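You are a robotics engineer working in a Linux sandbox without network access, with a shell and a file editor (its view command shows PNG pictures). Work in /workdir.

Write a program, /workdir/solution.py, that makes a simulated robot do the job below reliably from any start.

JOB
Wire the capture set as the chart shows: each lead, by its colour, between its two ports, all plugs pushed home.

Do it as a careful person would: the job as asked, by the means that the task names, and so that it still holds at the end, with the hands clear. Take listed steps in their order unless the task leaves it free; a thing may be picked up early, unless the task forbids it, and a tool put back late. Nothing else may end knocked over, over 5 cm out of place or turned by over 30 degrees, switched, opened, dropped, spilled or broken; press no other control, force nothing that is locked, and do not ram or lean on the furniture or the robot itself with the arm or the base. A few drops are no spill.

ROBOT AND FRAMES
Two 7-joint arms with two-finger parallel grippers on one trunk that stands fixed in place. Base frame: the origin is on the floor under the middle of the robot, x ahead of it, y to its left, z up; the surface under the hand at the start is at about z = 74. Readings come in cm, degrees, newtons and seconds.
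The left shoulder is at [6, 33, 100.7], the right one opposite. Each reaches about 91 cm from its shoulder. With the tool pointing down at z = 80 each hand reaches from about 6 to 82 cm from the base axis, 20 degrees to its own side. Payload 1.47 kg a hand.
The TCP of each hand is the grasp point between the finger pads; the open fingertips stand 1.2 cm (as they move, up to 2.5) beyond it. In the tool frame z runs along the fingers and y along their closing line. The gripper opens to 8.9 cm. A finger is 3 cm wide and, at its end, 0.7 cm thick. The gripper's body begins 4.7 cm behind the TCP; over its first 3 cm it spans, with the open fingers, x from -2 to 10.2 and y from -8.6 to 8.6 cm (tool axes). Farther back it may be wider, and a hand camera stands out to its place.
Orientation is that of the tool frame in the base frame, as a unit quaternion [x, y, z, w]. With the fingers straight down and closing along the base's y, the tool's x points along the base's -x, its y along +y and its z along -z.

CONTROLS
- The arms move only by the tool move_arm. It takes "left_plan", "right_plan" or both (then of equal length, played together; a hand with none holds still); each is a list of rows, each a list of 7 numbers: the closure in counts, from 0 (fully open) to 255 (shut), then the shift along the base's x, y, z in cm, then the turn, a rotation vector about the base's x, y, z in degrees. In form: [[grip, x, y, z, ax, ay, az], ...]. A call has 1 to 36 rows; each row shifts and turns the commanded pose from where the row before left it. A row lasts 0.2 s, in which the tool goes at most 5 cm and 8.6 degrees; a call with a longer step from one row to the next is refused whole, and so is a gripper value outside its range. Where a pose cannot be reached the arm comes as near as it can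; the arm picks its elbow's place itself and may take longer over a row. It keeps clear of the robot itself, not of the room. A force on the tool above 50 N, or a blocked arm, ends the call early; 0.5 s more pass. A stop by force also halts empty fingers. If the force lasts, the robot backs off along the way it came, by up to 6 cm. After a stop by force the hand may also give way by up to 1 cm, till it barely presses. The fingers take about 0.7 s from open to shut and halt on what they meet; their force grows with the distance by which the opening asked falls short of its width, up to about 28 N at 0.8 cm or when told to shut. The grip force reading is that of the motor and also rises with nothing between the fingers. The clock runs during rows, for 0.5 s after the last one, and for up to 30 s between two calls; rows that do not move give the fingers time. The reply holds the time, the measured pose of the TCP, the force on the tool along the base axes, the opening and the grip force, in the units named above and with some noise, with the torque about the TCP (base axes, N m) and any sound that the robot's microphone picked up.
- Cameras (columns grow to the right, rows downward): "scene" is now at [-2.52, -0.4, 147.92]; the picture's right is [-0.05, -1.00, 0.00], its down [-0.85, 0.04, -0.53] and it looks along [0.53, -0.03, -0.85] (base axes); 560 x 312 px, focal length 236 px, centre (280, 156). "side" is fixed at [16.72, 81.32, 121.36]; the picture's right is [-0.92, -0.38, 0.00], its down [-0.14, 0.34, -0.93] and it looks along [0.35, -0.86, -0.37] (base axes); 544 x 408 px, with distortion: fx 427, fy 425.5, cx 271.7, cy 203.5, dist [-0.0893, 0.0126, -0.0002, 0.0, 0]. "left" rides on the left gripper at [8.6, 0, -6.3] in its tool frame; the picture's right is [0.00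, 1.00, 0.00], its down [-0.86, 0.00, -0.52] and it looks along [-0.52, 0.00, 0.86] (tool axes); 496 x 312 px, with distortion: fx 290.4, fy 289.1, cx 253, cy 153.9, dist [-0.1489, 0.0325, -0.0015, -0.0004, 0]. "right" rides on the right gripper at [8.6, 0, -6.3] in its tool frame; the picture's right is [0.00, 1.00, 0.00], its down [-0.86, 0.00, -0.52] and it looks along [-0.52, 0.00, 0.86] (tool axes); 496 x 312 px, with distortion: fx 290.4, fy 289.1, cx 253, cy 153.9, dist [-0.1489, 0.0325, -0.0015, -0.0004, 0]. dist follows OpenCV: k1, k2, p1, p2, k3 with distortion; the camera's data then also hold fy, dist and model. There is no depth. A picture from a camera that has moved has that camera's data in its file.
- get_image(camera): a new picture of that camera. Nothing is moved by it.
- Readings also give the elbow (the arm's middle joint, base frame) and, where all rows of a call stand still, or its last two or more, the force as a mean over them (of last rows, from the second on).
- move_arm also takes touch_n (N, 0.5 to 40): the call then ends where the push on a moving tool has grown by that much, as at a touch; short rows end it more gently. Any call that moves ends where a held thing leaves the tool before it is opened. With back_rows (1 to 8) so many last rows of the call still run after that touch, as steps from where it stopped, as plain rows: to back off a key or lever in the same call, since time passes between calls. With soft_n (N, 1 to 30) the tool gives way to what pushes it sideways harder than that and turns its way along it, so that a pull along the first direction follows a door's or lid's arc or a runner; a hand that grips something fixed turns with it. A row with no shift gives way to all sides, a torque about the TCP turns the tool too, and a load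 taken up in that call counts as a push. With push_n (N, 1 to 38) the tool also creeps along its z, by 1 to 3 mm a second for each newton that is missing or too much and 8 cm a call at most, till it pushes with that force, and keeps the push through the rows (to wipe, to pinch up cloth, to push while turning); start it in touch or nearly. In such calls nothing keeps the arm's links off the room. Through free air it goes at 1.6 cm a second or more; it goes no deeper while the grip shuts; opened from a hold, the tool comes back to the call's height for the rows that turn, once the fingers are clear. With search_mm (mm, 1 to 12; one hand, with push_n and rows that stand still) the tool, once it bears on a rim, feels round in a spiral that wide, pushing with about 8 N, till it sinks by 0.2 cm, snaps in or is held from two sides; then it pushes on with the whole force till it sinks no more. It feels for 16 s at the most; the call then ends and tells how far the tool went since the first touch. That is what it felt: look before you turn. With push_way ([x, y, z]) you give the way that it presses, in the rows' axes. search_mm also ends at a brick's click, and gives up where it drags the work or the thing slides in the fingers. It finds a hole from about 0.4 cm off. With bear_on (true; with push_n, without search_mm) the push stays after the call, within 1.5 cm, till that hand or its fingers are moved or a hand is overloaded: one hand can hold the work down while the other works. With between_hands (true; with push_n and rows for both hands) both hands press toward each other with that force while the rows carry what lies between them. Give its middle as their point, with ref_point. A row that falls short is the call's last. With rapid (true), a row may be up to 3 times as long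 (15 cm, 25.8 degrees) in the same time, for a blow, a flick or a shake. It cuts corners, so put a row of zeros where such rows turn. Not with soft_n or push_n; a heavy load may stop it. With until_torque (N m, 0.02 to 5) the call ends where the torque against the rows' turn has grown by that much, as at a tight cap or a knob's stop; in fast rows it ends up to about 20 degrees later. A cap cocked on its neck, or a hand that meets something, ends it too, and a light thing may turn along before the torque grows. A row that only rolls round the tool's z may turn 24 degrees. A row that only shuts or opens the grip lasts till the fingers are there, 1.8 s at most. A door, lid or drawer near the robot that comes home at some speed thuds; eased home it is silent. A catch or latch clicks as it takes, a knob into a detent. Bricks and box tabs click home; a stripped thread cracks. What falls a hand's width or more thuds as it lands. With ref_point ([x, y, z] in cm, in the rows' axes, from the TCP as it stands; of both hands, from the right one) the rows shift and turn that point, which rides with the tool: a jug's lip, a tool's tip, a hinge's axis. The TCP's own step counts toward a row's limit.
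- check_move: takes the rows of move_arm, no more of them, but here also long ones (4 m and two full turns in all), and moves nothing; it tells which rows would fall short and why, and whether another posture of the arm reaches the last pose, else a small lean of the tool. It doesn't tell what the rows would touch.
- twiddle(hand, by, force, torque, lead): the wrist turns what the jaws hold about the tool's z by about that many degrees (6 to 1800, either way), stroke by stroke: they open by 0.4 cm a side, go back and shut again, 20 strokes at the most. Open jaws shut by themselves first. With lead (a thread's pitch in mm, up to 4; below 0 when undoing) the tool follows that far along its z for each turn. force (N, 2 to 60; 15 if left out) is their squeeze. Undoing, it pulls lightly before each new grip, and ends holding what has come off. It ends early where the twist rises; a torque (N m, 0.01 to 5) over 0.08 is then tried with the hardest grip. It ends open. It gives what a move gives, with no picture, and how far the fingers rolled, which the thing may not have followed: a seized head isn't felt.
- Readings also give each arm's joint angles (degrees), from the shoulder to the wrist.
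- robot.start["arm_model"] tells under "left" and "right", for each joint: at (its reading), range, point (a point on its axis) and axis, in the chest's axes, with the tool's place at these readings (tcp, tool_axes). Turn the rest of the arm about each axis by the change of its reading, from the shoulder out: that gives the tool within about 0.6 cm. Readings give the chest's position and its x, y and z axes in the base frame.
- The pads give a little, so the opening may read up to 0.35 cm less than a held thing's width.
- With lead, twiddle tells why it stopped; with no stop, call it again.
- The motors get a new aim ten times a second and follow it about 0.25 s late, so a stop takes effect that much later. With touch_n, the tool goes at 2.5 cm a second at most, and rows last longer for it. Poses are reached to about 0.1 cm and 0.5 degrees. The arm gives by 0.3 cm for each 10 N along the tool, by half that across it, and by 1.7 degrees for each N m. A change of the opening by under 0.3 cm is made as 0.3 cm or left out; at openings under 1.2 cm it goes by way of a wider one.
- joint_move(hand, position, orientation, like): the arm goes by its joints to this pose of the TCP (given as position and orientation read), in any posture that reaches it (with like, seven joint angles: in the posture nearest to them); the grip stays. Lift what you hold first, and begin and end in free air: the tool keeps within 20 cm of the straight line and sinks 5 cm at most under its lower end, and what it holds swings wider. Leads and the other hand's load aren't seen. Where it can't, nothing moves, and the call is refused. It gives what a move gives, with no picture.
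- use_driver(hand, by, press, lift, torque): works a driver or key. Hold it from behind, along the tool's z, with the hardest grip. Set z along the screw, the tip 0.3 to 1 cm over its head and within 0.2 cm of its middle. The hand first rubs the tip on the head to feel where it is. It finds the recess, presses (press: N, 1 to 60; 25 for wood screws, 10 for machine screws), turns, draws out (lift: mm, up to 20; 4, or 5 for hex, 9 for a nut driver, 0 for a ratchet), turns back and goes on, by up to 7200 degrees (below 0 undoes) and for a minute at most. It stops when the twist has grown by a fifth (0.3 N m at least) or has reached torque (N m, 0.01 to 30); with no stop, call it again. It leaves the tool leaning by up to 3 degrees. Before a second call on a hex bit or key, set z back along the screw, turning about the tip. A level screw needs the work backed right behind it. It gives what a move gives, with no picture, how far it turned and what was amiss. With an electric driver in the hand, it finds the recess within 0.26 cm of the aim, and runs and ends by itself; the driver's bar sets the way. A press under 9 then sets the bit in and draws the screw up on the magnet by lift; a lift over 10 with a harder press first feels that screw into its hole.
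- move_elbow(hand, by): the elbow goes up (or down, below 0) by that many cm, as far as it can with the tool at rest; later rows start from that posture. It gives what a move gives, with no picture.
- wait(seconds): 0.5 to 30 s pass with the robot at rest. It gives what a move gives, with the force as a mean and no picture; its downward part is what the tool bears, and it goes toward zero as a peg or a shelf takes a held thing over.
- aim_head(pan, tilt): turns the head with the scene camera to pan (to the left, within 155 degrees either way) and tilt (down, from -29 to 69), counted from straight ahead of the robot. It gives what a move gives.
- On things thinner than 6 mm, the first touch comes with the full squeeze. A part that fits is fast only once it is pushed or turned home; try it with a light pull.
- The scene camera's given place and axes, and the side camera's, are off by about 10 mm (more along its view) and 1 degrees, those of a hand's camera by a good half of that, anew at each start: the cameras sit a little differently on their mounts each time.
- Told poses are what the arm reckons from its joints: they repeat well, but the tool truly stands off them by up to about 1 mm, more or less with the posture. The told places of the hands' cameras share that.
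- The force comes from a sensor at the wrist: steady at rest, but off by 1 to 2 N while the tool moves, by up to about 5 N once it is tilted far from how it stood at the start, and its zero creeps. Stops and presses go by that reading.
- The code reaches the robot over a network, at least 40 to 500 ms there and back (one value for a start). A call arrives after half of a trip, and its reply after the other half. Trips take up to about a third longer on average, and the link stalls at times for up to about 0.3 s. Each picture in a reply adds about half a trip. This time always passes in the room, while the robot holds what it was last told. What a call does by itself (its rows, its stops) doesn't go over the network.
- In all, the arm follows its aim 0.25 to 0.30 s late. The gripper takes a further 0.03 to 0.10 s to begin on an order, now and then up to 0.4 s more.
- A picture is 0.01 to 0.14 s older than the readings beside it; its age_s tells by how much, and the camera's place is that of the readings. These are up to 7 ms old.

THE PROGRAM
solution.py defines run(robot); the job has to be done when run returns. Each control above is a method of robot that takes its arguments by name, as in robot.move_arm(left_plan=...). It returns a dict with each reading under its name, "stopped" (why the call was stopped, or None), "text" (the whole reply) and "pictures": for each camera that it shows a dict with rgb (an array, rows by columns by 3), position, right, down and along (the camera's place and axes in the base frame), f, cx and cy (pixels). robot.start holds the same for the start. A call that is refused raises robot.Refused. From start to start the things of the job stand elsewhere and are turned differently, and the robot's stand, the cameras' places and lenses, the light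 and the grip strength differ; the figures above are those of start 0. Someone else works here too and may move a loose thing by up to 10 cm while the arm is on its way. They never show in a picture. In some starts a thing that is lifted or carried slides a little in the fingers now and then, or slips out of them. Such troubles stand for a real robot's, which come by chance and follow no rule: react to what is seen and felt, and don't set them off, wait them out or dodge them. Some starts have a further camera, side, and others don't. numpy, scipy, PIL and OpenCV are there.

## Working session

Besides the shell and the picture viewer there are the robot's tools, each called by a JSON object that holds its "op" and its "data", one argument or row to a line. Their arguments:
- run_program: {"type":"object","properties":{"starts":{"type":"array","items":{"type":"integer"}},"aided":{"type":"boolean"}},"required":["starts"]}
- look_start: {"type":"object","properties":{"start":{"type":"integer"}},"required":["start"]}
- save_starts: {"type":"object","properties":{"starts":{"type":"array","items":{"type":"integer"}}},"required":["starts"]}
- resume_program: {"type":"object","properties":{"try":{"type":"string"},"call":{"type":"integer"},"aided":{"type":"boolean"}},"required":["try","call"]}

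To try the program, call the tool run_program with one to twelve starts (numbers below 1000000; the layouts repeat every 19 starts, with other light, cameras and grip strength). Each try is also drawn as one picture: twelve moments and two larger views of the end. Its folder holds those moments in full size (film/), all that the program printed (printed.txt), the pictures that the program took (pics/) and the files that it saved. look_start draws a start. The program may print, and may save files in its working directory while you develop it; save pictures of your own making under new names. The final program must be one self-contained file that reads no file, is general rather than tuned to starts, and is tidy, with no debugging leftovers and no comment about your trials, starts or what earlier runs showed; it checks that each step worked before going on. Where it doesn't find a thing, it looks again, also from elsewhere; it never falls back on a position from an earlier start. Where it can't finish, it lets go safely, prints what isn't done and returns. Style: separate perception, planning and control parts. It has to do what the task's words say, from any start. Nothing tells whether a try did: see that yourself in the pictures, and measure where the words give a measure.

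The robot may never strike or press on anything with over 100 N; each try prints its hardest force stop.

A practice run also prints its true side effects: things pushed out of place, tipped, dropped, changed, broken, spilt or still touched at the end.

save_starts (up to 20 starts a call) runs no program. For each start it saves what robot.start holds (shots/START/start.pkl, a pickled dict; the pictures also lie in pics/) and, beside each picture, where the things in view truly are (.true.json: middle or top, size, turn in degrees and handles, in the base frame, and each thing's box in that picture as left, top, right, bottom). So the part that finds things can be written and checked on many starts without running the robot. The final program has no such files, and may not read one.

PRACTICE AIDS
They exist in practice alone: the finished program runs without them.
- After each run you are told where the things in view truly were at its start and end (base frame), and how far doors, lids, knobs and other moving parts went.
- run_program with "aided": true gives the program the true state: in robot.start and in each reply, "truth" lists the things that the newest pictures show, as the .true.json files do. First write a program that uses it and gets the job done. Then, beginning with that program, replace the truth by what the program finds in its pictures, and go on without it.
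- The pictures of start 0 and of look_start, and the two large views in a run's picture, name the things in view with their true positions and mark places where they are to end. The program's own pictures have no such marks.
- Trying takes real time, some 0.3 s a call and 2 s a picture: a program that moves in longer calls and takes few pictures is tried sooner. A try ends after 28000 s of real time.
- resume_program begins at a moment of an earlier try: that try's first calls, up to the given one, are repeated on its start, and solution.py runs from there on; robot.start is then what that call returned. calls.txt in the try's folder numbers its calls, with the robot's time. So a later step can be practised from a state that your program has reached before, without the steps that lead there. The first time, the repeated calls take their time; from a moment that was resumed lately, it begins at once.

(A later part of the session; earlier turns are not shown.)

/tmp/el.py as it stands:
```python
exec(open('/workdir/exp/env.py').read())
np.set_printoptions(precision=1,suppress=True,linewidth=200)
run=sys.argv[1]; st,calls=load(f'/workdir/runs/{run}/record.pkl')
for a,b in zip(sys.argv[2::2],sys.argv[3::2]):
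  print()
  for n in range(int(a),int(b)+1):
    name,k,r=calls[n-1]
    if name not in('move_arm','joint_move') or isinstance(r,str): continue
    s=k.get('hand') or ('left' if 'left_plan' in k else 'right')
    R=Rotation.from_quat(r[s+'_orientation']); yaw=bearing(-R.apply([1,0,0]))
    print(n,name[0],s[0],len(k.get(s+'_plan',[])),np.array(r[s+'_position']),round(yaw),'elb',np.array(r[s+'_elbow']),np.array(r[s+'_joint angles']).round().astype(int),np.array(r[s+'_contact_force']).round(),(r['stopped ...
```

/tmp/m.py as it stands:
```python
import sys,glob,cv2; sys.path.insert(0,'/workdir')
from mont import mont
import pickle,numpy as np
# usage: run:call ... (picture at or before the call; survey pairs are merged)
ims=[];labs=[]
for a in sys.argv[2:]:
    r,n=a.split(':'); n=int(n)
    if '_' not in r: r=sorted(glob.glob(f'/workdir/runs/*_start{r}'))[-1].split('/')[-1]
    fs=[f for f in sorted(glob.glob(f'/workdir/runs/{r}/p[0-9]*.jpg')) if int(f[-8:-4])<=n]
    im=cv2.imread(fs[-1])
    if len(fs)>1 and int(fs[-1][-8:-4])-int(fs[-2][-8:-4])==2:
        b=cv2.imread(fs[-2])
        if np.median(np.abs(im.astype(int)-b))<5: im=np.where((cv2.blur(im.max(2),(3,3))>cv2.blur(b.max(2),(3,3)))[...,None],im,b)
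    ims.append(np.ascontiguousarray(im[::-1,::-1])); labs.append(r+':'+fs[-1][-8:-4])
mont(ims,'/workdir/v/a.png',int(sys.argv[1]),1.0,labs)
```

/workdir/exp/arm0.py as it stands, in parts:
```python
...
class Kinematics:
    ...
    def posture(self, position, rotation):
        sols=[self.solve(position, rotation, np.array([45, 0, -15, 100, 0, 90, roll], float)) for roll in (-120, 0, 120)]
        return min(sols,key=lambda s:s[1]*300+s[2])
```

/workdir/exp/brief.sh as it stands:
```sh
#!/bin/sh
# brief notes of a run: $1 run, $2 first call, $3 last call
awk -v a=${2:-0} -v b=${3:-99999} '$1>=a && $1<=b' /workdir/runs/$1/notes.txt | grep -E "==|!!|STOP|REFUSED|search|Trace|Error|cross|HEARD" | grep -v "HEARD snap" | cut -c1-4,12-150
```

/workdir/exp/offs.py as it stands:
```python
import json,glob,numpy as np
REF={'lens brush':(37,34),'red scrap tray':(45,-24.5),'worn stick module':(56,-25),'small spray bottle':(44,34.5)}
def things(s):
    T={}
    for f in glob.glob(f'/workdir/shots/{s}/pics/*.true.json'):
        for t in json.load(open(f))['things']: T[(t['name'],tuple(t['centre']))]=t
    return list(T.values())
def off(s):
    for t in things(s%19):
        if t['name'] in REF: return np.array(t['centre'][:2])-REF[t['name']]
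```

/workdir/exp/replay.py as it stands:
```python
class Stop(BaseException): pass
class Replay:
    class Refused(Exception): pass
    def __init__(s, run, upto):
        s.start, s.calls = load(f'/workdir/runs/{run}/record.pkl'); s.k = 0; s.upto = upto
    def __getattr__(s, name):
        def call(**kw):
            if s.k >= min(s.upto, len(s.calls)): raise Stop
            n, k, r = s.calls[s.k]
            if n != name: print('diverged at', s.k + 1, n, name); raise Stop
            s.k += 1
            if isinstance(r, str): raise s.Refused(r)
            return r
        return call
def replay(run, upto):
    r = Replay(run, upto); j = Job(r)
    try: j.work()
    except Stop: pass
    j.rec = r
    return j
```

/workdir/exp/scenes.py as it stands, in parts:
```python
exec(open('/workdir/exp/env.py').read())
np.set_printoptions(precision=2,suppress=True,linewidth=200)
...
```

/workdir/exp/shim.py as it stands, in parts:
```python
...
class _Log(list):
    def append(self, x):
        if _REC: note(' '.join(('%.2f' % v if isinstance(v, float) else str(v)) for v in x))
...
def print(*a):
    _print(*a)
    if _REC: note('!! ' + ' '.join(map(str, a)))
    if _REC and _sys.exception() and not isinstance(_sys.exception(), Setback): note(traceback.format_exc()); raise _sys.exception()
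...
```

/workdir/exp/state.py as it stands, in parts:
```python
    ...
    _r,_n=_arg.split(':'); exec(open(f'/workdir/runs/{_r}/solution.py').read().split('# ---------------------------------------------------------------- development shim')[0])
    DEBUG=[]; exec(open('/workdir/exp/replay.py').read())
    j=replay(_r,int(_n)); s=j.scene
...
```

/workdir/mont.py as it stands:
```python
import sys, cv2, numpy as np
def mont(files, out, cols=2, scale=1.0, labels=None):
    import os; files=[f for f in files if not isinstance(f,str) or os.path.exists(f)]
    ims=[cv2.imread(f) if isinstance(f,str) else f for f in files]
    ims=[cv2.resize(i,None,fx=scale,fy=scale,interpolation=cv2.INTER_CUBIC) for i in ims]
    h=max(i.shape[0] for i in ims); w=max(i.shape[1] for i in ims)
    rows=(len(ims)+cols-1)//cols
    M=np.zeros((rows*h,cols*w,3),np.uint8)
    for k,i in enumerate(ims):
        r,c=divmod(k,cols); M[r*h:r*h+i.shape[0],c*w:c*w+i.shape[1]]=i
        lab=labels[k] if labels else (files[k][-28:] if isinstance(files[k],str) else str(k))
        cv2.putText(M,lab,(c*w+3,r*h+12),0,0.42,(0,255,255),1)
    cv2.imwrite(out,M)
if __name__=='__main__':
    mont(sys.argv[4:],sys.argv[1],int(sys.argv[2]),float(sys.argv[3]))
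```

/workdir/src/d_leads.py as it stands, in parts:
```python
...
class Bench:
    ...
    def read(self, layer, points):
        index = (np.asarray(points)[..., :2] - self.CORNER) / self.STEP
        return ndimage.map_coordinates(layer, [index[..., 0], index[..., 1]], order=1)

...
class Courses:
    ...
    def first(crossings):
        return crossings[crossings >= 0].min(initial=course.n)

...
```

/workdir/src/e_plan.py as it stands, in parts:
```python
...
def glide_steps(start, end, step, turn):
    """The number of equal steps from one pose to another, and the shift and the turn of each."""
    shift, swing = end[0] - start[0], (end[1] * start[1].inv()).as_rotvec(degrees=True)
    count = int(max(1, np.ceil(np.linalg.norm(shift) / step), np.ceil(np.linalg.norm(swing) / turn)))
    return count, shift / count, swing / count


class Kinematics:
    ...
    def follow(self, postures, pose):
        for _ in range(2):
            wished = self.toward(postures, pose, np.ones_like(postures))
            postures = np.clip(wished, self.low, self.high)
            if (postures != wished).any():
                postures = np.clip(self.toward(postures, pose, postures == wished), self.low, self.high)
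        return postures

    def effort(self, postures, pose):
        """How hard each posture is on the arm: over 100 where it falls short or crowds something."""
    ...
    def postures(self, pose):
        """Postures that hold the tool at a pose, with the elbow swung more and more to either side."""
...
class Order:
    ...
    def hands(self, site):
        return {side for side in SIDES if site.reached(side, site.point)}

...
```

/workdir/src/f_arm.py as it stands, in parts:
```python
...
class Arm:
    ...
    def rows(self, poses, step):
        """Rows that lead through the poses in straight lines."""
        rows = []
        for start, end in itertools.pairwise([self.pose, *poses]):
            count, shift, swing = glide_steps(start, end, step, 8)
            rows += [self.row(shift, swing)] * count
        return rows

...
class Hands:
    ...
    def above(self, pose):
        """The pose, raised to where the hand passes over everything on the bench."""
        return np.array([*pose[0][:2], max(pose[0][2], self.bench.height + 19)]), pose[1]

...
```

```bash
cd /workdir && grep -E "survey|==|pinch|!!|cross" runs/026_start56/notes.txt | sed -n 1,22p | cut -c1-190; echo; grep -E "survey|==|pinch|!!|down|gap|cross" runs/026_start50/notes.txt | grep -B6 -A1 "cable alone" | cut -c1-190; echo; exp/brief.sh 026_start40 | cut -c1-60 | paste - - - | cut -c1-150
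```

```text
  55   86.8 survey o:[[53, 1, -30], [55, 5, -30]] b:[[45, -10, -18], [46, -5, -12]] y:[[51, 19, 30], [49, 24, 30]] g:[[50, 14, -6], [50, 10, 0]]
  58   90.7 cross ('green', 'orange') {('orange', 'green')}
  60   92.5 cross ('green', 'yellow') {('yellow', 'green')}
  62   93.9 cross ('orange', 'yellow') {('orange', 'yellow')}
  62   93.9 == MOVE o~30,0
  66  118.6 pinch right [41.62  6.97 74.22] 330.90 2.20 7.25 1.68
  83  145.6 survey o:[[54, 0, -6], [55, 5, -6]] b:[[45, -9, -12], [46, -5, -18]] y:[[48, 24, 30], [51, 20, 30]] g:[[50, 10, 0], [50, 14, -6]]
  83  145.6 == MOVE y~-30,0
  87  168.9 pinch left [37.85 17.85 74.22] -153.85 2.20 7.75 1.75
 104  192.8 survey o:[[54, 0, -6], [55, 5, -6]] b:[[45, -10, -12], [46, -5, -18]] y:[[51, 19, 12], [50, 25, 6]] g:[[49, 14, -24], [50, 10, -12]]
 107  200.6 cross ('green', 'yellow') {('yellow', 'green')}
 107  200.6 == MOVE y@37,-18,-90
 112  219.4 pinch right [32.43 20.87 74.22] 72.41 2.20 1.00 0.17
 121  248.6 !! Setback: the right hand did not get where it was sent: stopped in row 28 (right hand): the force on the tool passed its limit at 50 N (the readings are from after the stop); t
 153  298.6 survey o:[[54, -3, 0], [44, -5, -24]] b:[[45, -10, -6], [46, -6, -6]] y:[[42, -34, -72], [33, -34, -78]] g:[[35, -19, 72], [39, -19, 78]]
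 156  302.9 cross ('blue', 'orange') {('blue', 'orange')}
 160  311.3 cross ('green', 'yellow') {('yellow', 'green'), ('green', 'yellow')}
 160  311.3 == MOVE b@32,19,0
 165  345.6 pinch left [27.42 -4.31 74.22] 256.44 2.20 0.00 -0.17
 209  420.1 survey b:[[50, 15, 0], [49, 24, -6]] y:[[42, -34, -72], [33, -34, -78]] g:[[35, -19, 72], [38, -19, 78]] o:[[54, -3, -6], [54, -3, -6]]
 209  420.1 == PLUG blue [49.3 23.6] -6 -> 23.5
 266  532.5 survey b:[[60, 24, 6], [51, 15, -30]] y:[[42, -34, -72], [33, -34, -78]] g:[[35, -19, 72], [38, -18, 84]] o:[[54, -3, -6], [54, -3, -6]]

 471  872.8 gap 2.11 0.03
 491  901.3 survey g:[[24, -38, -90], [33, -40, -90]]
 491  901.3 == MOVE g@22,-2,0
 495  915.3 pinch right [ 29.45 -21.19  74.21] -0.05 2.20 0.25 -0.31
 498  922.9 down [ 0.09 -0.08  1.07]
 500  924.9 gap 0.00
 500  924.9 !! Setback: the fingers did not get the cable alone.
 508  939.4 survey g:[[24, -38, -90], [33, -40, -96]]
--
 538  996.3 gap 0.31
 549 1011.5 survey g:[[34, -39, -90], [24, -38, -90]]
 549 1011.5 == MOVE g@22,-2,0
 553 1026.7 pinch right [ 29.43 -20.73  74.21] 0.29 2.20 0.25 -0.30
 556 1034.1 down [0.08 0.06 0.49]
 558 1036.4 gap 0.00
 558 1036.4 !! Setback: the fingers did not get the cable alone.
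 566 1050.9 survey g:[[24, -38, -90], [34, -39, -90]]

  58 cross ('green', 'orange') {('green', 'orange')}	  58 == MOVE y@27,-53,90	  79 == MOVE g@22,15,0
  99 == MOVE g@22,15,0	 119 == MOVE o@22,3,0	 142 cross ('green', 'orange') set()
 142 == MOVE g@22,-11,0	 163 == PLUG orange [39.3  8.7] 0 -> 18.4	 214 == PLUG orange [40.4  1.6] -48 -> 7.5
 242 == MOVE g@22,11,0	 262 == MOVE g@22,-11,0	 285 == MOVE g~16,4
 304 == MOVE g~-16,0	 323 == MOVE g~16,0	 342 == MOVE g~-16,0
 361 == MOVE g@22,13,0	 381 == MOVE g~16,0	 400 == MOVE g@22,-11,0
 420 == MOVE g~-16,4	 439 == MOVE g@22,13,0	 466 == MOVE g~0,4
 486 == MOVE g@22,-11,0	 506 == MOVE g~-16,4	 526 == MOVE g@22,13,0
 545 == MOVE g~0,4	 564 == MOVE g@22,-11,0	 584 == MOVE g~-16,4
 604 == MOVE g@22,13,0	 623 == MOVE g~0,4	 643 == MOVE g@22,-11,0
 662 == PLUG green [39.6 -6. ] -6 -> -5.1	 692 == PLUG green [ 40.2 -15.4] -30 -> -24.5	 722 == MOVE y@22,9,0
 742 == MOVE y@22,-9,0	 761 == PLUG yellow [ 38.8 -13. ] 12 -> -14.3	 789 == PLUG yellow [40.4 -3.4] 30 -> -0.9
 817 == MOVE b~-30,0	 838 == MOVE b@22,9,0	 857 == PLUG blue [39.5 12.4] -12 -> 13.6
 886 == PLUG blue [40.6  4. ] -30 -> 3.3	 909 == INSPECT	 941 !! Done: all plugs were seen home in their ports.
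```

```bash
cd /workdir && cat exp/picks.py | head -30; cat > /tmp/ins.py <<'E'
import sys,re,glob
for run in sorted(glob.glob('/workdir/runs/'+sys.argv[1]+'*')):
    cur=None; rows=[]
    for l in open(run+'/notes.txt'):
        t=l[12:].strip(); n=l[:4].strip()
        if t.startswith('== PLUG'): cur=dict(n=n,c=t.split()[2],ev=[]); rows.append(cur)
        elif t.startswith('=='): cur=None
        elif cur is not None:
            if t.startswith('stereo'): cur['p']=t[7:]
            if t.startswith('gap'): cur.setdefault('gap',t[4:])
            if t.startswith('tilt'): cur['ev'].append(['T'+t.split()[1]])
            if t.startswith('step') and cur['ev']:
                m=re.search(r'\[ *(-?[\d.]+).*\] \[ *(-?\d+).*\] (\w+)',t); cur['last']='%s/%s%s'%(m[1],m[2],'*'*(m[3]=='True'))
            if t.startswith('eased') and cur['ev']: cur['ev'][-1].append(cur['last']); cur['e']=t[6:]
            if t.startswith('search'): cur['ev'][-1].append('S')
            if t.startswith('!!'): cur['ev'].append([t[12:50]])
    for r in rows:
        if len(r['ev'])!=1 or len(r['ev'][0])!=2 or float(r['p'].split()[1]) or float(r['gap'].split()[1])>0.15 or len(sys.argv)>2: print(run[-2:],r['n'],r['c'],r.get('p'),'|',r.get('gap'),'|',' '.join(' '.join(e) for e in r['ev']),r.get('e'))
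E
python3 /tmp/ins.py 026
```

```text
import pickle,sys,numpy as np
for run in sys.argv[1:]:
    st,calls=pickle.load(open(f'/workdir/runs/{run}/record.pkl','rb')); print(run)
    L=[l.split() for l in open(f'/workdir/runs/{run}/notes.txt') if l[:4].strip().isdigit()]
    for i,w in enumerate(L):
        if w[2]=='fit':
            n=int(w[0]); col=next(x[4] for x in L[i::-1] if x[2:4]==['==','PLUG']); xy=[float(v) for v in ' '.join(w[4:]).replace('[',' ').replace(']',' ').split()[:2]]
            T=[t for t in calls[n-1][2].get('truth',[]) if t['name']==col+' plug']
            t=min(T,key=lambda t:np.linalg.norm(np.array(t['centre'][:2])-xy)) if T else {}
            rest=[]
            for x in L[i+1:]:
                if x[2] in('==','survey'): break
                rest.append(x)
            steps=[' '.join(x[3:]).replace('[',' ').replace(']',' ').split() for x in rest if x[2]=='step']
            print(n,col,w[3][0],'z',t.get('centre',[0,0,0])[2],'yaw',t.get('yaw'),'tilt',t.get('tilt'),'| n',len(steps),'last',steps[-1][0:1]+steps[-1][2:] if steps else '','maxF',min([float(s[3]) for s in steps],default=0),'search'*any(x[2]=='search' for x in rest),' '.join(' '.join(x[4:9]) for x in rest if x[2]=='!!'))
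40 163 orange 13 0.00 | 1.72 0.01 | T1 -0.5/-21 T4.50 -0.56/-22 T-2.50 -0.11/-12* [-1.  1. -1.]
41 110 orange 13 0.00 | 1.72 0.01 | T1 -0.89/-17 S 0.04/-12* [-8. -9.  0.]
41 332 green 13 -2.01 | 1.20 -0.03 | T1 0.04/-11* [-1.  1. -1.]
44 353 yellow 13 -7.49 | 2.12 -0.06 | T1 -0.06/-13* [-0. -1. -3.]
45 147 green 13 0.00 | 1.20 0.00 | T1 -1.43/-11 S 0.02/-12* [-1. -1. -1.]
45 315 orange 13 0.00 | 1.68 0.01 | T1 -0.64/-21 S -0.54/-21 T4.50 -0.64/-24 S -0.54/-24 T-2.50 -0.02/-14* [-3. -0. -2.]
47 321 yellow 13 -2.10 | 2.08 -0.04 | T1 0.1/-11* [-1. -0. -1.]
47 384 blue 13 0.00 | 2.13 0.28 | T1 -0.09/-10* [-1.  0. -1.]
48 362 yellow 13 -2.89 | 2.18 0.14 | T1 0.67/-2 T4.50 0.71/-1 T-2.50 0.65/-3 T8 0.76/-1 the yellow plug does not go into its p [-2. -0. -0.]
48 422 yellow 13 0.00 | 2.18 0.28 | T1 0.65/-2 T4.50 0.68/-2 T-2.50 0.65/-4 T8 0.71/-3 the yellow plug does not go into its p [-0.  0. -0.]
50 350 orange 13 -2.26 | 1.73 -0.00 | T1 -0.86/-11 S -0.52/-25 T4.50 -0.56/-24 T-2.50 0.12/-18* [-3. -0.  0.]
50 626 green 13 0.00 | 1.19 0.03 | T1 -1.14/-21 S -0.41/-22 T4.50 -0.76/-21 T-2.50 -0.35/-22 T8 -0.78/-22 the green plug does not go into its po [-1.  1. -1.]
51 347 orange 13 -2.09 | 1.67 -0.02 | T1 0.04/-14* [-1.  1. -1.]
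51 435 yellow None | None | the right hand did not get where it wa None
52 237 green 13 -20.96 | 1.20 -0.06 | T1 -0.19/-15* [-3.  1. -0.]
52 396 blue 13 -3.26 | 2.08 0.01 | T1 0.01/-14* [-0.  2. -1.]
56 568 green 13 -2.15 | 1.21 -0.05 | T1 0.03/-11* [-3.  1.  1.]
```

```bash
cd /workdir && awk '$1>=79 && $1<=345' runs/026_start40/notes.txt | grep -E "survey|^ *[0-9]+ +[0-9.]+ [0-9.]+ [0-9]+ |barred" | cut -c1-5,12-170; python3 /tmp/el.py 026_start50 496 500 554 557; awk '$1>=355 && $1<=480' runs/026_start48/notes.txt | grep -E "survey|fit|==|truth" | cut -c1-170; python3 /tmp/m.py 3 48:362 48:367 48:368 48:422 48:428 40:262
```

```text
  79  survey o:[[37, -6, -24], [35, -11, -24]] b:[[41, -24, 30], [39, -19, 30]] y:[[31, -35, 90], [21, -36, 90]] g:[[44, -13, -18], [46, -8, -18]]
  79  9.98 452 b@22,9,0 B g@22,-19,0 o@22,3,0 G O y@22,-7,0 Y
  79  barred blue Site(point=array([22.18,  9.46, 74.12]), yaw=0.0)
  79  9.99 445 b@22,7,0 B g@22,-19,0 o@22,3,0 G O y@22,-7,0 Y
  79  barred blue Site(point=array([22.18,  7.46, 74.12]), yaw=0.0)
  79  10.01 441 b@22,5,0 g@22,-19,0 B o@22,3,0 G O y@22,-7,0 Y
  79  barred blue Site(point=array([22.18,  5.46, 74.12]), yaw=0.0)
  79  10.16 463 b@22,11,0 B g@22,-19,0 o@22,3,0 G O y@22,-7,0 Y
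  79  barred blue Site(point=array([22.18, 11.46, 74.12]), yaw=0.0)
  79  10.98 643 b@22,-21,0 b@22,9,0 B g@22,-19,0 o@22,3,0 G O y@22,-7,0 Y
  79  barred blue Site(point=array([ 22.18, -20.54,  74.12]), yaw=0.0)
  79  10.98 636 b@22,13,0 b@22,9,0 B g@22,-19,0 o@22,3,0 G O y@22,-7,0 Y
  79  barred blue Site(point=array([22.18, 13.46, 74.12]), yaw=0.0)
  79  11.21 635 b@22,3,0 g@22,-19,0 B o@22,3,0 G O y@22,-7,0 Y
  79  barred blue Site(point=array([22.18,  3.46, 74.12]), yaw=0.0)
  79  12.14 1002 b@22,-19,0 b@22,9,0 B g@22,-19,0 o@22,3,0 G O y@22,-7,0 Y
  79  barred blue Site(point=array([ 22.18, -18.54,  74.12]), yaw=0.0)
  79  12.79 1074 g@22,15,0 o@22,1,0 b@22,-15,0 g@30,-25,-90 O b@22,-3,0 B y@22,-11,0 Y g@22,-13,0 G
  99  survey o:[[35, -11, -24], [38, -7, -24]] b:[[39, -20, 24], [41, -24, 24]] y:[[31, -35, 90], [21, -36, 90]] g:[[39, 18, -18], [39, 10, -18]]
  99  8.77 514 g@22,15,0 o@22,3,0 g@22,-11,0 O b@22,7,0 G B y@22,-7,0 Y
 119  survey o:[[38, -7, -24], [35, -11, -24]] b:[[39, -20, 24], [41, -24, 30]] y:[[31, -35, 90], [21, -36, 90]] g:[[40, 19, -6], [40, 10, 0]]
 119  8.20 375 o@22,3,0 g@22,-11,0 O b@22,7,0 G B y@22,-7,0 Y
 139  survey o:[[39, 9, 0], [40, 1, 12]] b:[[39, -20, 30], [41, -24, 24]] y:[[31, -35, 90], [21, -36, 90]] g:[[39, 19, -6], [40, 10, -6]]
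 142  6.75 392 g@22,-11,0 O b@22,7,0 G B y@22,-7,0 Y
 163  survey o:[[40, 1, 12], [39, 9, 0]] b:[[41, -24, 30], [39, -20, 24]] y:[[31, -36, 90], [21, -36, 90]] g:[[39, -16, -6], [40, -7, -6]]
 163  4.80 114 O b@22,7,0 G B y@22,-7,0 Y
 214  survey o:[[40, 2, -48], [50, 20, 0]] b:[[39, -20, 24], [41, -24, 30]] y:[[31, -36, 90], [21, -36, 90]] g:[[39, -16, 0], [40, -7, -6]]
 242  survey b:[[39, -20, 24], [41, -24, 24]] y:[[31, -36, 90], [21, -36, 90]] g:[[39, -16, -6], [40, -7, -12]]
 242  5.50 144 b@22,9,0 G y@22,-7,0 B Y
 242  barred blue Site(point=array([22.18,  9.46, 74.12]), yaw=0.0)
 242  6.50 335 b@22,11,0 G y@22,-7,0 b@22,9,0 B Y
 242  barred blue Site(point=array([22.18, 11.46, 74.12]), yaw=0.0)
 242  6.50 330 b@22,13,0 G y@22,-7,0 b@22,9,0 B Y
 242  barred blue Site(point=array([22.18, 13.46, 74.12]), yaw=0.0)
 242  6.50 310 b@22,3,0 G b@22,9,0 y@22,-7,0 B Y
 242  barred blue Site(point=array([22.18,  3.46, 74.12]), yaw=0.0)
 242  6.50 306 b@22,5,0 G b@22,9,0 y@22,-7,0 B Y
 242  barred blue Site(point=array([22.18,  5.46, 74.12]), yaw=0.0)
 242  6.50 302 b@22,7,0 G b@22,9,0 y@22,-7,0 B Y
 242  barred blue Site(point=array([22.18,  7.46, 74.12]), yaw=0.0)
 242  6.50 204 b@22,1,0 b@22,9,0 G y@22,-7,0 B Y
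 242  barred blue Site(point=array([22.18,  1.46, 74.12]), yaw=0.0)
 242  7.87 173 g@22,11,0 b@22,-3,0 g@22,-19,0 B G y@22,-7,0 Y
 262  survey b:[[39, -20, 30], [41, -24, 24]] y:[[31, -36, 90], [21, -36, 90]] g:[[39, 17, 0], [40, 7, 0]]
 262  7.88 192 b@22,-3,0 g@22,-19,0 B G y@22,-7,0 Y
 262  barred blue Site(point=array([22.18, -2.54, 74.12]), yaw=0.0)
 262  8.11 269 b@22,-1,0 g@22,-19,0 B G y@22,-7,0 Y
 262  barred blue Site(point=array([22.18, -0.54, 74.12]), yaw=0.0)
 262  8.39 279 b@22,-5,0 g@22,-19,0 B G y@22,-7,0 Y
 262  barred blue Site(point=array([22.18, -4.54, 74.12]), yaw=0.0)
 262  8.88 391 b@22,-7,0 b@22,-3,0 g@22,-19,0 B G y@22,-7,0 Y
 262  barred blue Site(point=array([22.18, -6.54, 74.12]), yaw=0.0)
 262  8.88 383 b@22,-21,0 b@22,-3,0 g@22,-19,0 B G y@22,-7,0 Y
 262  barred blue Site(point=array([ 22.18, -20.54,  74.12]), yaw=0.0)
 262  8.88 379 b@22,-19,0 b@22,-3,0 g@22,-19,0 B G y@22,-7,0 Y
 262  barred blue Site(point=array([ 22.18, -18.54,  74.12]), yaw=0.0)
 262  8.88 378 b@22,-17,0 b@22,-3,0 g@22,-19,0 B G y@22,-7,0 Y
 262  barred blue Site(point=array([ 22.18, -16.54,  74.12]), yaw=0.0)
 262  8.88 378 b@22,-15,0 b@22,-3,0 g@22,-19,0 B G y@22,-7,0 Y
 262  barred blue Site(point=array([ 22.18, -14.54,  74.12]), yaw=0.0)
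 262  8.88 378 b@22,-13,0 b@22,-3,0 g@22,-19,0 B G y@22,-7,0 Y
 262  barred blue Site(point=array([ 22.18, -12.54,  74.12]), yaw=0.0)
 262  8.88 357 b@22,-11,0 b@22,-3,0 g@22,-19,0 B G y@22,-7,0 Y
 262  barred blue Site(point=array([ 22.18, -10.54,  74.12]), yaw=0.0)
 262  8.88 357 b@22,-9,0 b@22,-3,0 g@22,-19,0 B G y@22,-7,0 Y
 262  barred blue Site(point=array([22.18, -8.54, 74.12]), yaw=0.0)
 262  9.00 379 g@22,-11,0 b@22,9,0 G y@22,-7,0 B Y
 285  survey b:[[39, -20, 30], [41, -24, 24]] y:[[31, -35, 90], [22, -36, 90]] g:[[40, -6, 0], [40, -15, 0]]
 285  4.75 148 b@22,9,0 G y@22,-7,0 B Y
 285  barred blue Site(point=array([22.18,  9.46, 74.12]), yaw=0.0)
 285  5.75 369 b@22,11,0 G y@22,-7,0 b@22,9,0 Y B
 285  barred blue Site(point=array([22.18, 11.46, 74.12]), yaw=0.0)
 285  5.75 351 b@22,13,0 G y@22,-7,0 b@22,9,0 Y B
 285  barred blue Site(point=array([22.18, 13.46, 74.12]), yaw=0.0)
 285  5.75 323 b@22,3,0 G b@22,9,0 y@22,-7,0 Y B
 285  barred blue Site(point=array([22.18,  3.46, 74.12]), yaw=0.0)
 285  5.75 309 b@22,5,0 G b@22,9,0 y@22,-7,0 Y B
 285  barred blue Site(point=array([22.18,  5.46, 74.12]), yaw=0.0)
 285  5.75 294 b@22,7,0 G b@22,9,0 y@22,-7,0 Y B
 285  barred blue Site(point=array([22.18,  7.46, 74.12]), yaw=0.0)
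 285  6.19 260 b@22,1,0 b@22,9,0 G y@22,-7,0 Y B
 285  barred blue Site(point=array([22.18,  1.46, 74.12]), yaw=0.0)
 285  7.34 313 g~16,4 g@22,13,0 b@22,-1,0 g@22,-19,0 B G y@22,-7,0 Y
 304  survey b:[[41, -24, 30], [39, -20, 24]] y:[[31, -36, 90], [21, -36, 90]] g:[[45, -14, 18], [41, -5, 24]]
 304  4.41 58 b@22,9,0 G y@22,-7,0 B Y
 304  barred blue Site(point=array([22.18,  9.46, 74.12]), yaw=0.0)
 304  5.41 204 b@22,11,0 G y@22,-7,0 b@22,9,0 B Y
 304  barred blue Site(point=array([22.18, 11.46, 74.12]), yaw=0.0)
 304  5.41 190 b@22,13,0 G y@22,-7,0 b@22,9,0 B Y
 304  barred blue Site(point=array([22.18, 13.46, 74.12]), yaw=0.0)
 304  5.41 168 b@22,5,0 G b@22,9,0 y@22,-7,0 B Y
 304  barred blue Site(point=array([22.18,  5.46, 74.12]), yaw=0.0)
 304  5.41 155 b@22,7,0 G b@22,9,0 y@22,-7,0 B Y
 304  barred blue Site(point=array([22.18,  7.46, 74.12]), yaw=0.0)
 304  5.72 170 b@22,3,0 b@22,9,0 G y@22,-7,0 B Y
 304  barred blue Site(point=array([22.18,  3.46, 74.12]), yaw=0.0)
 304  7.12 238 g~-16,0 g@22,13,0 b@22,-1,0 g@22,-19,0 B G y@22,-7,0 Y
 323  survey b:[[41, -24, 30], [39, -20, 30]] y:[[31, -35, 90], [22, -36, 90]] g:[[42, -4, 6], [43, -15, 0]]
 323  4.38 60 b@22,9,0 G y@22,-7,0 Y B
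 323  barred blue Site(point=array([22.18,  9.46, 74.12]), yaw=0.0)
 323  5.38 185 b@22,11,0 G y@22,-7,0 b@22,9,0 Y B
 323  barred blue Site(point=array([22.18, 11.46, 74.12]), yaw=0.0)
 323  5.38 177 b@22,13,0 G y@22,-7,0 b@22,9,0 Y B
 323  barred blue Site(point=array([22.18, 13.46, 74.12]), yaw=0.0)
 323  5.38 161 b@22,5,0 G b@22,9,0 y@22,-7,0 Y B
 323  barred blue Site(point=array([22.18,  5.46, 74.12]), yaw=0.0)
 323  5.38 154 b@22,7,0 G b@22,9,0 y@22,-7,0 Y B
 323  barred blue Site(point=array([22.18,  7.46, 74.12]), yaw=0.0)
 323  5.59 119 b@22,3,0 b@22,9,0 G y@22,-7,0 B Y
 323  barred blue Site(point=array([22.18,  3.46, 74.12]), yaw=0.0)
 323  7.86 249 g~16,0 g@22,13,0 b@22,-1,0 g@22,-19,0 B G y@22,-7,0 Y
 342  survey b:[[41, -24, 30], [39, -20, 30]] y:[[31, -36, 90], [21, -36, 90]] g:[[44, -15, 18], [41, -4, 24]]
 342  4.51 52 b@22,9,0 G y@22,-7,0 B Y
 342  barred blue Site(point=array([22.18,  9.46, 74.12]), yaw=0.0)
 342  5.51 135 b@22,11,0 G y@22,-7,0 b@22,9,0 B Y
 342  barred blue Site(point=array([22.18, 11.46, 74.12]), yaw=0.0)
 342  5.51 127 b@22,13,0 G y@22,-7,0 b@22,9,0 B Y
 342  barred blue Site(point=array([22.18, 13.46, 74.12]), yaw=0.0)
 342  5.51 111 b@22,5,0 G b@22,9,0 y@22,-7,0 B Y
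 342  barred blue Site(point=array([22.18,  5.46, 74.12]), yaw=0.0)
 342  5.51 104 b@22,7,0 G b@22,9,0 y@22,-7,0 B Y
 342  barred blue Site(point=array([22.18,  7.46, 74.12]), yaw=0.0)
 342  6.03 62 b@22,3,0 b@22,9,0 G y@22,-7,0 B Y
 342  barred blue Site(point=array([22.18,  3.46, 74.12]), yaw=0.0)
 342  8.81 247 g~-16,0 g@22,13,0 b@22,-1,0 g@22,-19,0 B G y@22,-7,0 Y

496 m r 2 [ 29.4 -21.3  84.5] -1 elb [-11.6 -16.9 118.5] [-31 -58  62 163  54  67 166] [-0. -0.  0.] 
497 m r 3 [ 29.5 -21.1  79. ] 0 elb [ -5.3 -21.3 125.6] [-29 -36  67 166  52  43 170] [0. 0. 0.] 
498 m r 16 [ 29.5 -21.3  77.5] 0 elb [ -1.6 -23.8 128. ] [-27 -26  66 167  47  33 175] [-0. -0.  1.] 
499 m r 1 [ 29.5 -21.3  77.5] 0 elb [ -1.6 -23.8 128. ] [-27 -26  66 167  47  33 175] [ 0. -0.  0.] 
500 m r 2 [ 29.5 -21.3  77.5] 0 elb [ -1.7 -23.8 127.9] [-27 -26  65 167  47  34 175] [ 0. -0.  1.] 

554 m r 2 [ 29.4 -20.7  84.4] -1 elb [-11.6 -17.6 119.1] [-30 -56  62 163  53  66 168] [-0.  0.  0.] 
555 m r 3 [ 29.3 -20.7  78.9] 0 elb [ -5.4 -21.5 125.7] [-28 -36  68 166  53  43 170] [0. 0. 0.] 
556 m r 15 [ 29.5 -20.7  76.9] 0 elb [ -0.8 -23.7 128.1] [-29 -24  69 167  48  31 175] [ 0. -0.  0.] 
557 m r 1 [ 29.5 -20.7  77. ] 0 elb [ -1.  -23.7 128.1] [-28 -25  68 167  48  32 175] [ 0. -0.  0.] 
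 362  638.2 survey y:[[40, -1, -6], [39, -7, 0]]
 362  638.2 == PLUG yellow [39.1 -7.2] 0 -> -14.3
 368  645.5 fit right [39.08 -7.08 74.58] 1.28 0.16 [-0.02  0.12  0.07]
 422  720.2 survey y:[[40, -1, 0], [39, -7, 6]]
 422  720.2 == PLUG yellow [38.87 -6.67] 6 -> -14.3
 428  727.5 fit right [38.72 -6.62 74.51] 6.84 0.02 [-0.15  0.05  0.  ]
```

View /workdir/v/a.png

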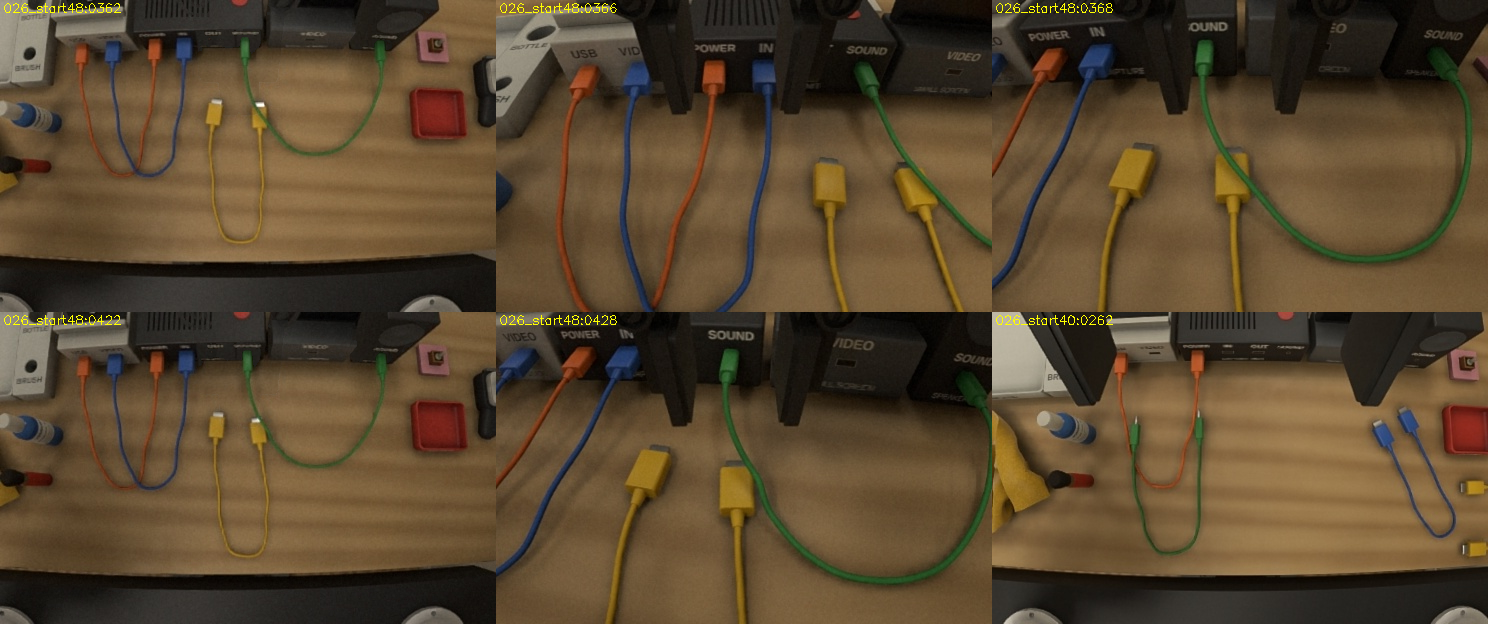

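```bash
cd /workdir && python3 /tmp/m.py 3 56:55 56:104 56:107 56:112 56:130 56:209
```

```text
(no output)
```

View /workdir/v/a.png

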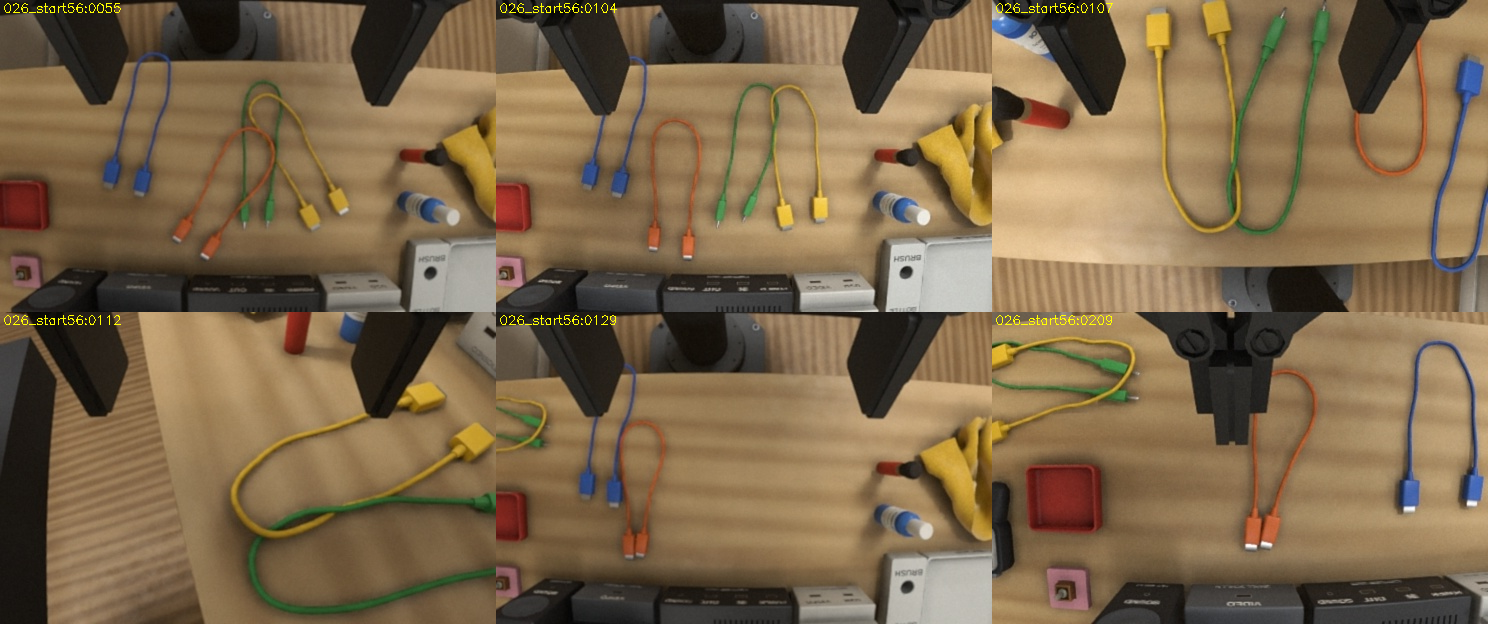

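```bash
cd /workdir && cat > /tmp/k2.py <<'E'
exec(open('/workdir/exp/env.py').read())
exec(open('/workdir/exp/replay.py').read())
np.set_printoptions(precision=1,suppress=True,linewidth=200)
W=[]; _cw=choose_way
def choose_way(*a):
    w=_cw(*a); W.append(w); return w
j=replay(sys.argv[1],int(sys.argv[2]))
for w in W[-2:]:
    K=w.arm.kinematics; peel,over,lay=w.course; down=w.pinch.pose(0); poses=[j.scene.hands.above(down),down,peel[-1],*over,*lay[::3]]
    print('planned',w.posture.round(),w.cost)
    for st,tu in ((8,15),(2,8)):
        ps=first=K.follow(np.clip(K.postures(poses[0]),K.low,K.high),poses[0]); ef=K.effort(ps,poses[0])
        for a,b in itertools.pairwise(poses):
            c,sh,sw=glide_steps(a,b,st,tu)
            for k in range(1,c+1):
                pose=a[0]+k*sh,Rotation.from_rotvec(k*sw,degrees=True)*a[1]; ps=K.follow(ps,pose); ef=np.maximum(ef,K.effort(ps,pose))
        o=np.r_[np.arange(27,0,-2),np.arange(0,28,2)]
        print(first[o,2].round().astype(int)); print(ef[o].round().astype(int))
E
python3 /tmp/k2.py 026_start43 62
```

```text
planned [  5.  24.  67. 110. -24.  63. 146.] 1.3544460861411398
[-106 -101  -96  -91  -86  -81  -74  -67  -59  -50  -40  -30  -20  -10  -10    0   10   20   30   40   50   59   67   74   81   86   91   96]
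[ 173  168  162  157  153  150  137  134   81   75   54   45   45   45   45   45   45   45   45   45   45   45   38  394 2138 2138 2138 2138]
[-106 -101  -96  -91  -86  -81  -74  -67  -59  -50  -40  -30  -20  -10  -10    0   10   20   30   40   50   59   67   74   81   86   91   96]
[ 173  169  164  159  153  140  136  133   43   43   43   43   43   43   43   43   43   43   43   43   43   43   43 2156 2156 2156 2156 2156]
planned [ 28.  13.  40. 111. -10.  60. 136.] 1.1414391553177938
[-106 -100  -96  -91  -86  -81  -74  -67  -59  -50  -40  -30  -20  -10  -10    0   10   20   30   40   50   59   67   75   81   86   91   96]
[1499 1499 1499 1499 1499 1499  191  192  183  173  171  167  162  159  159  152  144  134   25   20   23  118  207  206  203  218  339  674]
[-106 -100  -96  -91  -86  -81  -74  -67  -59  -50  -40  -30  -20  -10  -10    0   10   20   30   40   50   59   67   75   81   86   91   96]
[1536 1536 1536 1536 1536 1536  191  191  182  172  170  167  162  159  159  153  145  136   27   18   14   50  207  207  207  207  207  207]
```

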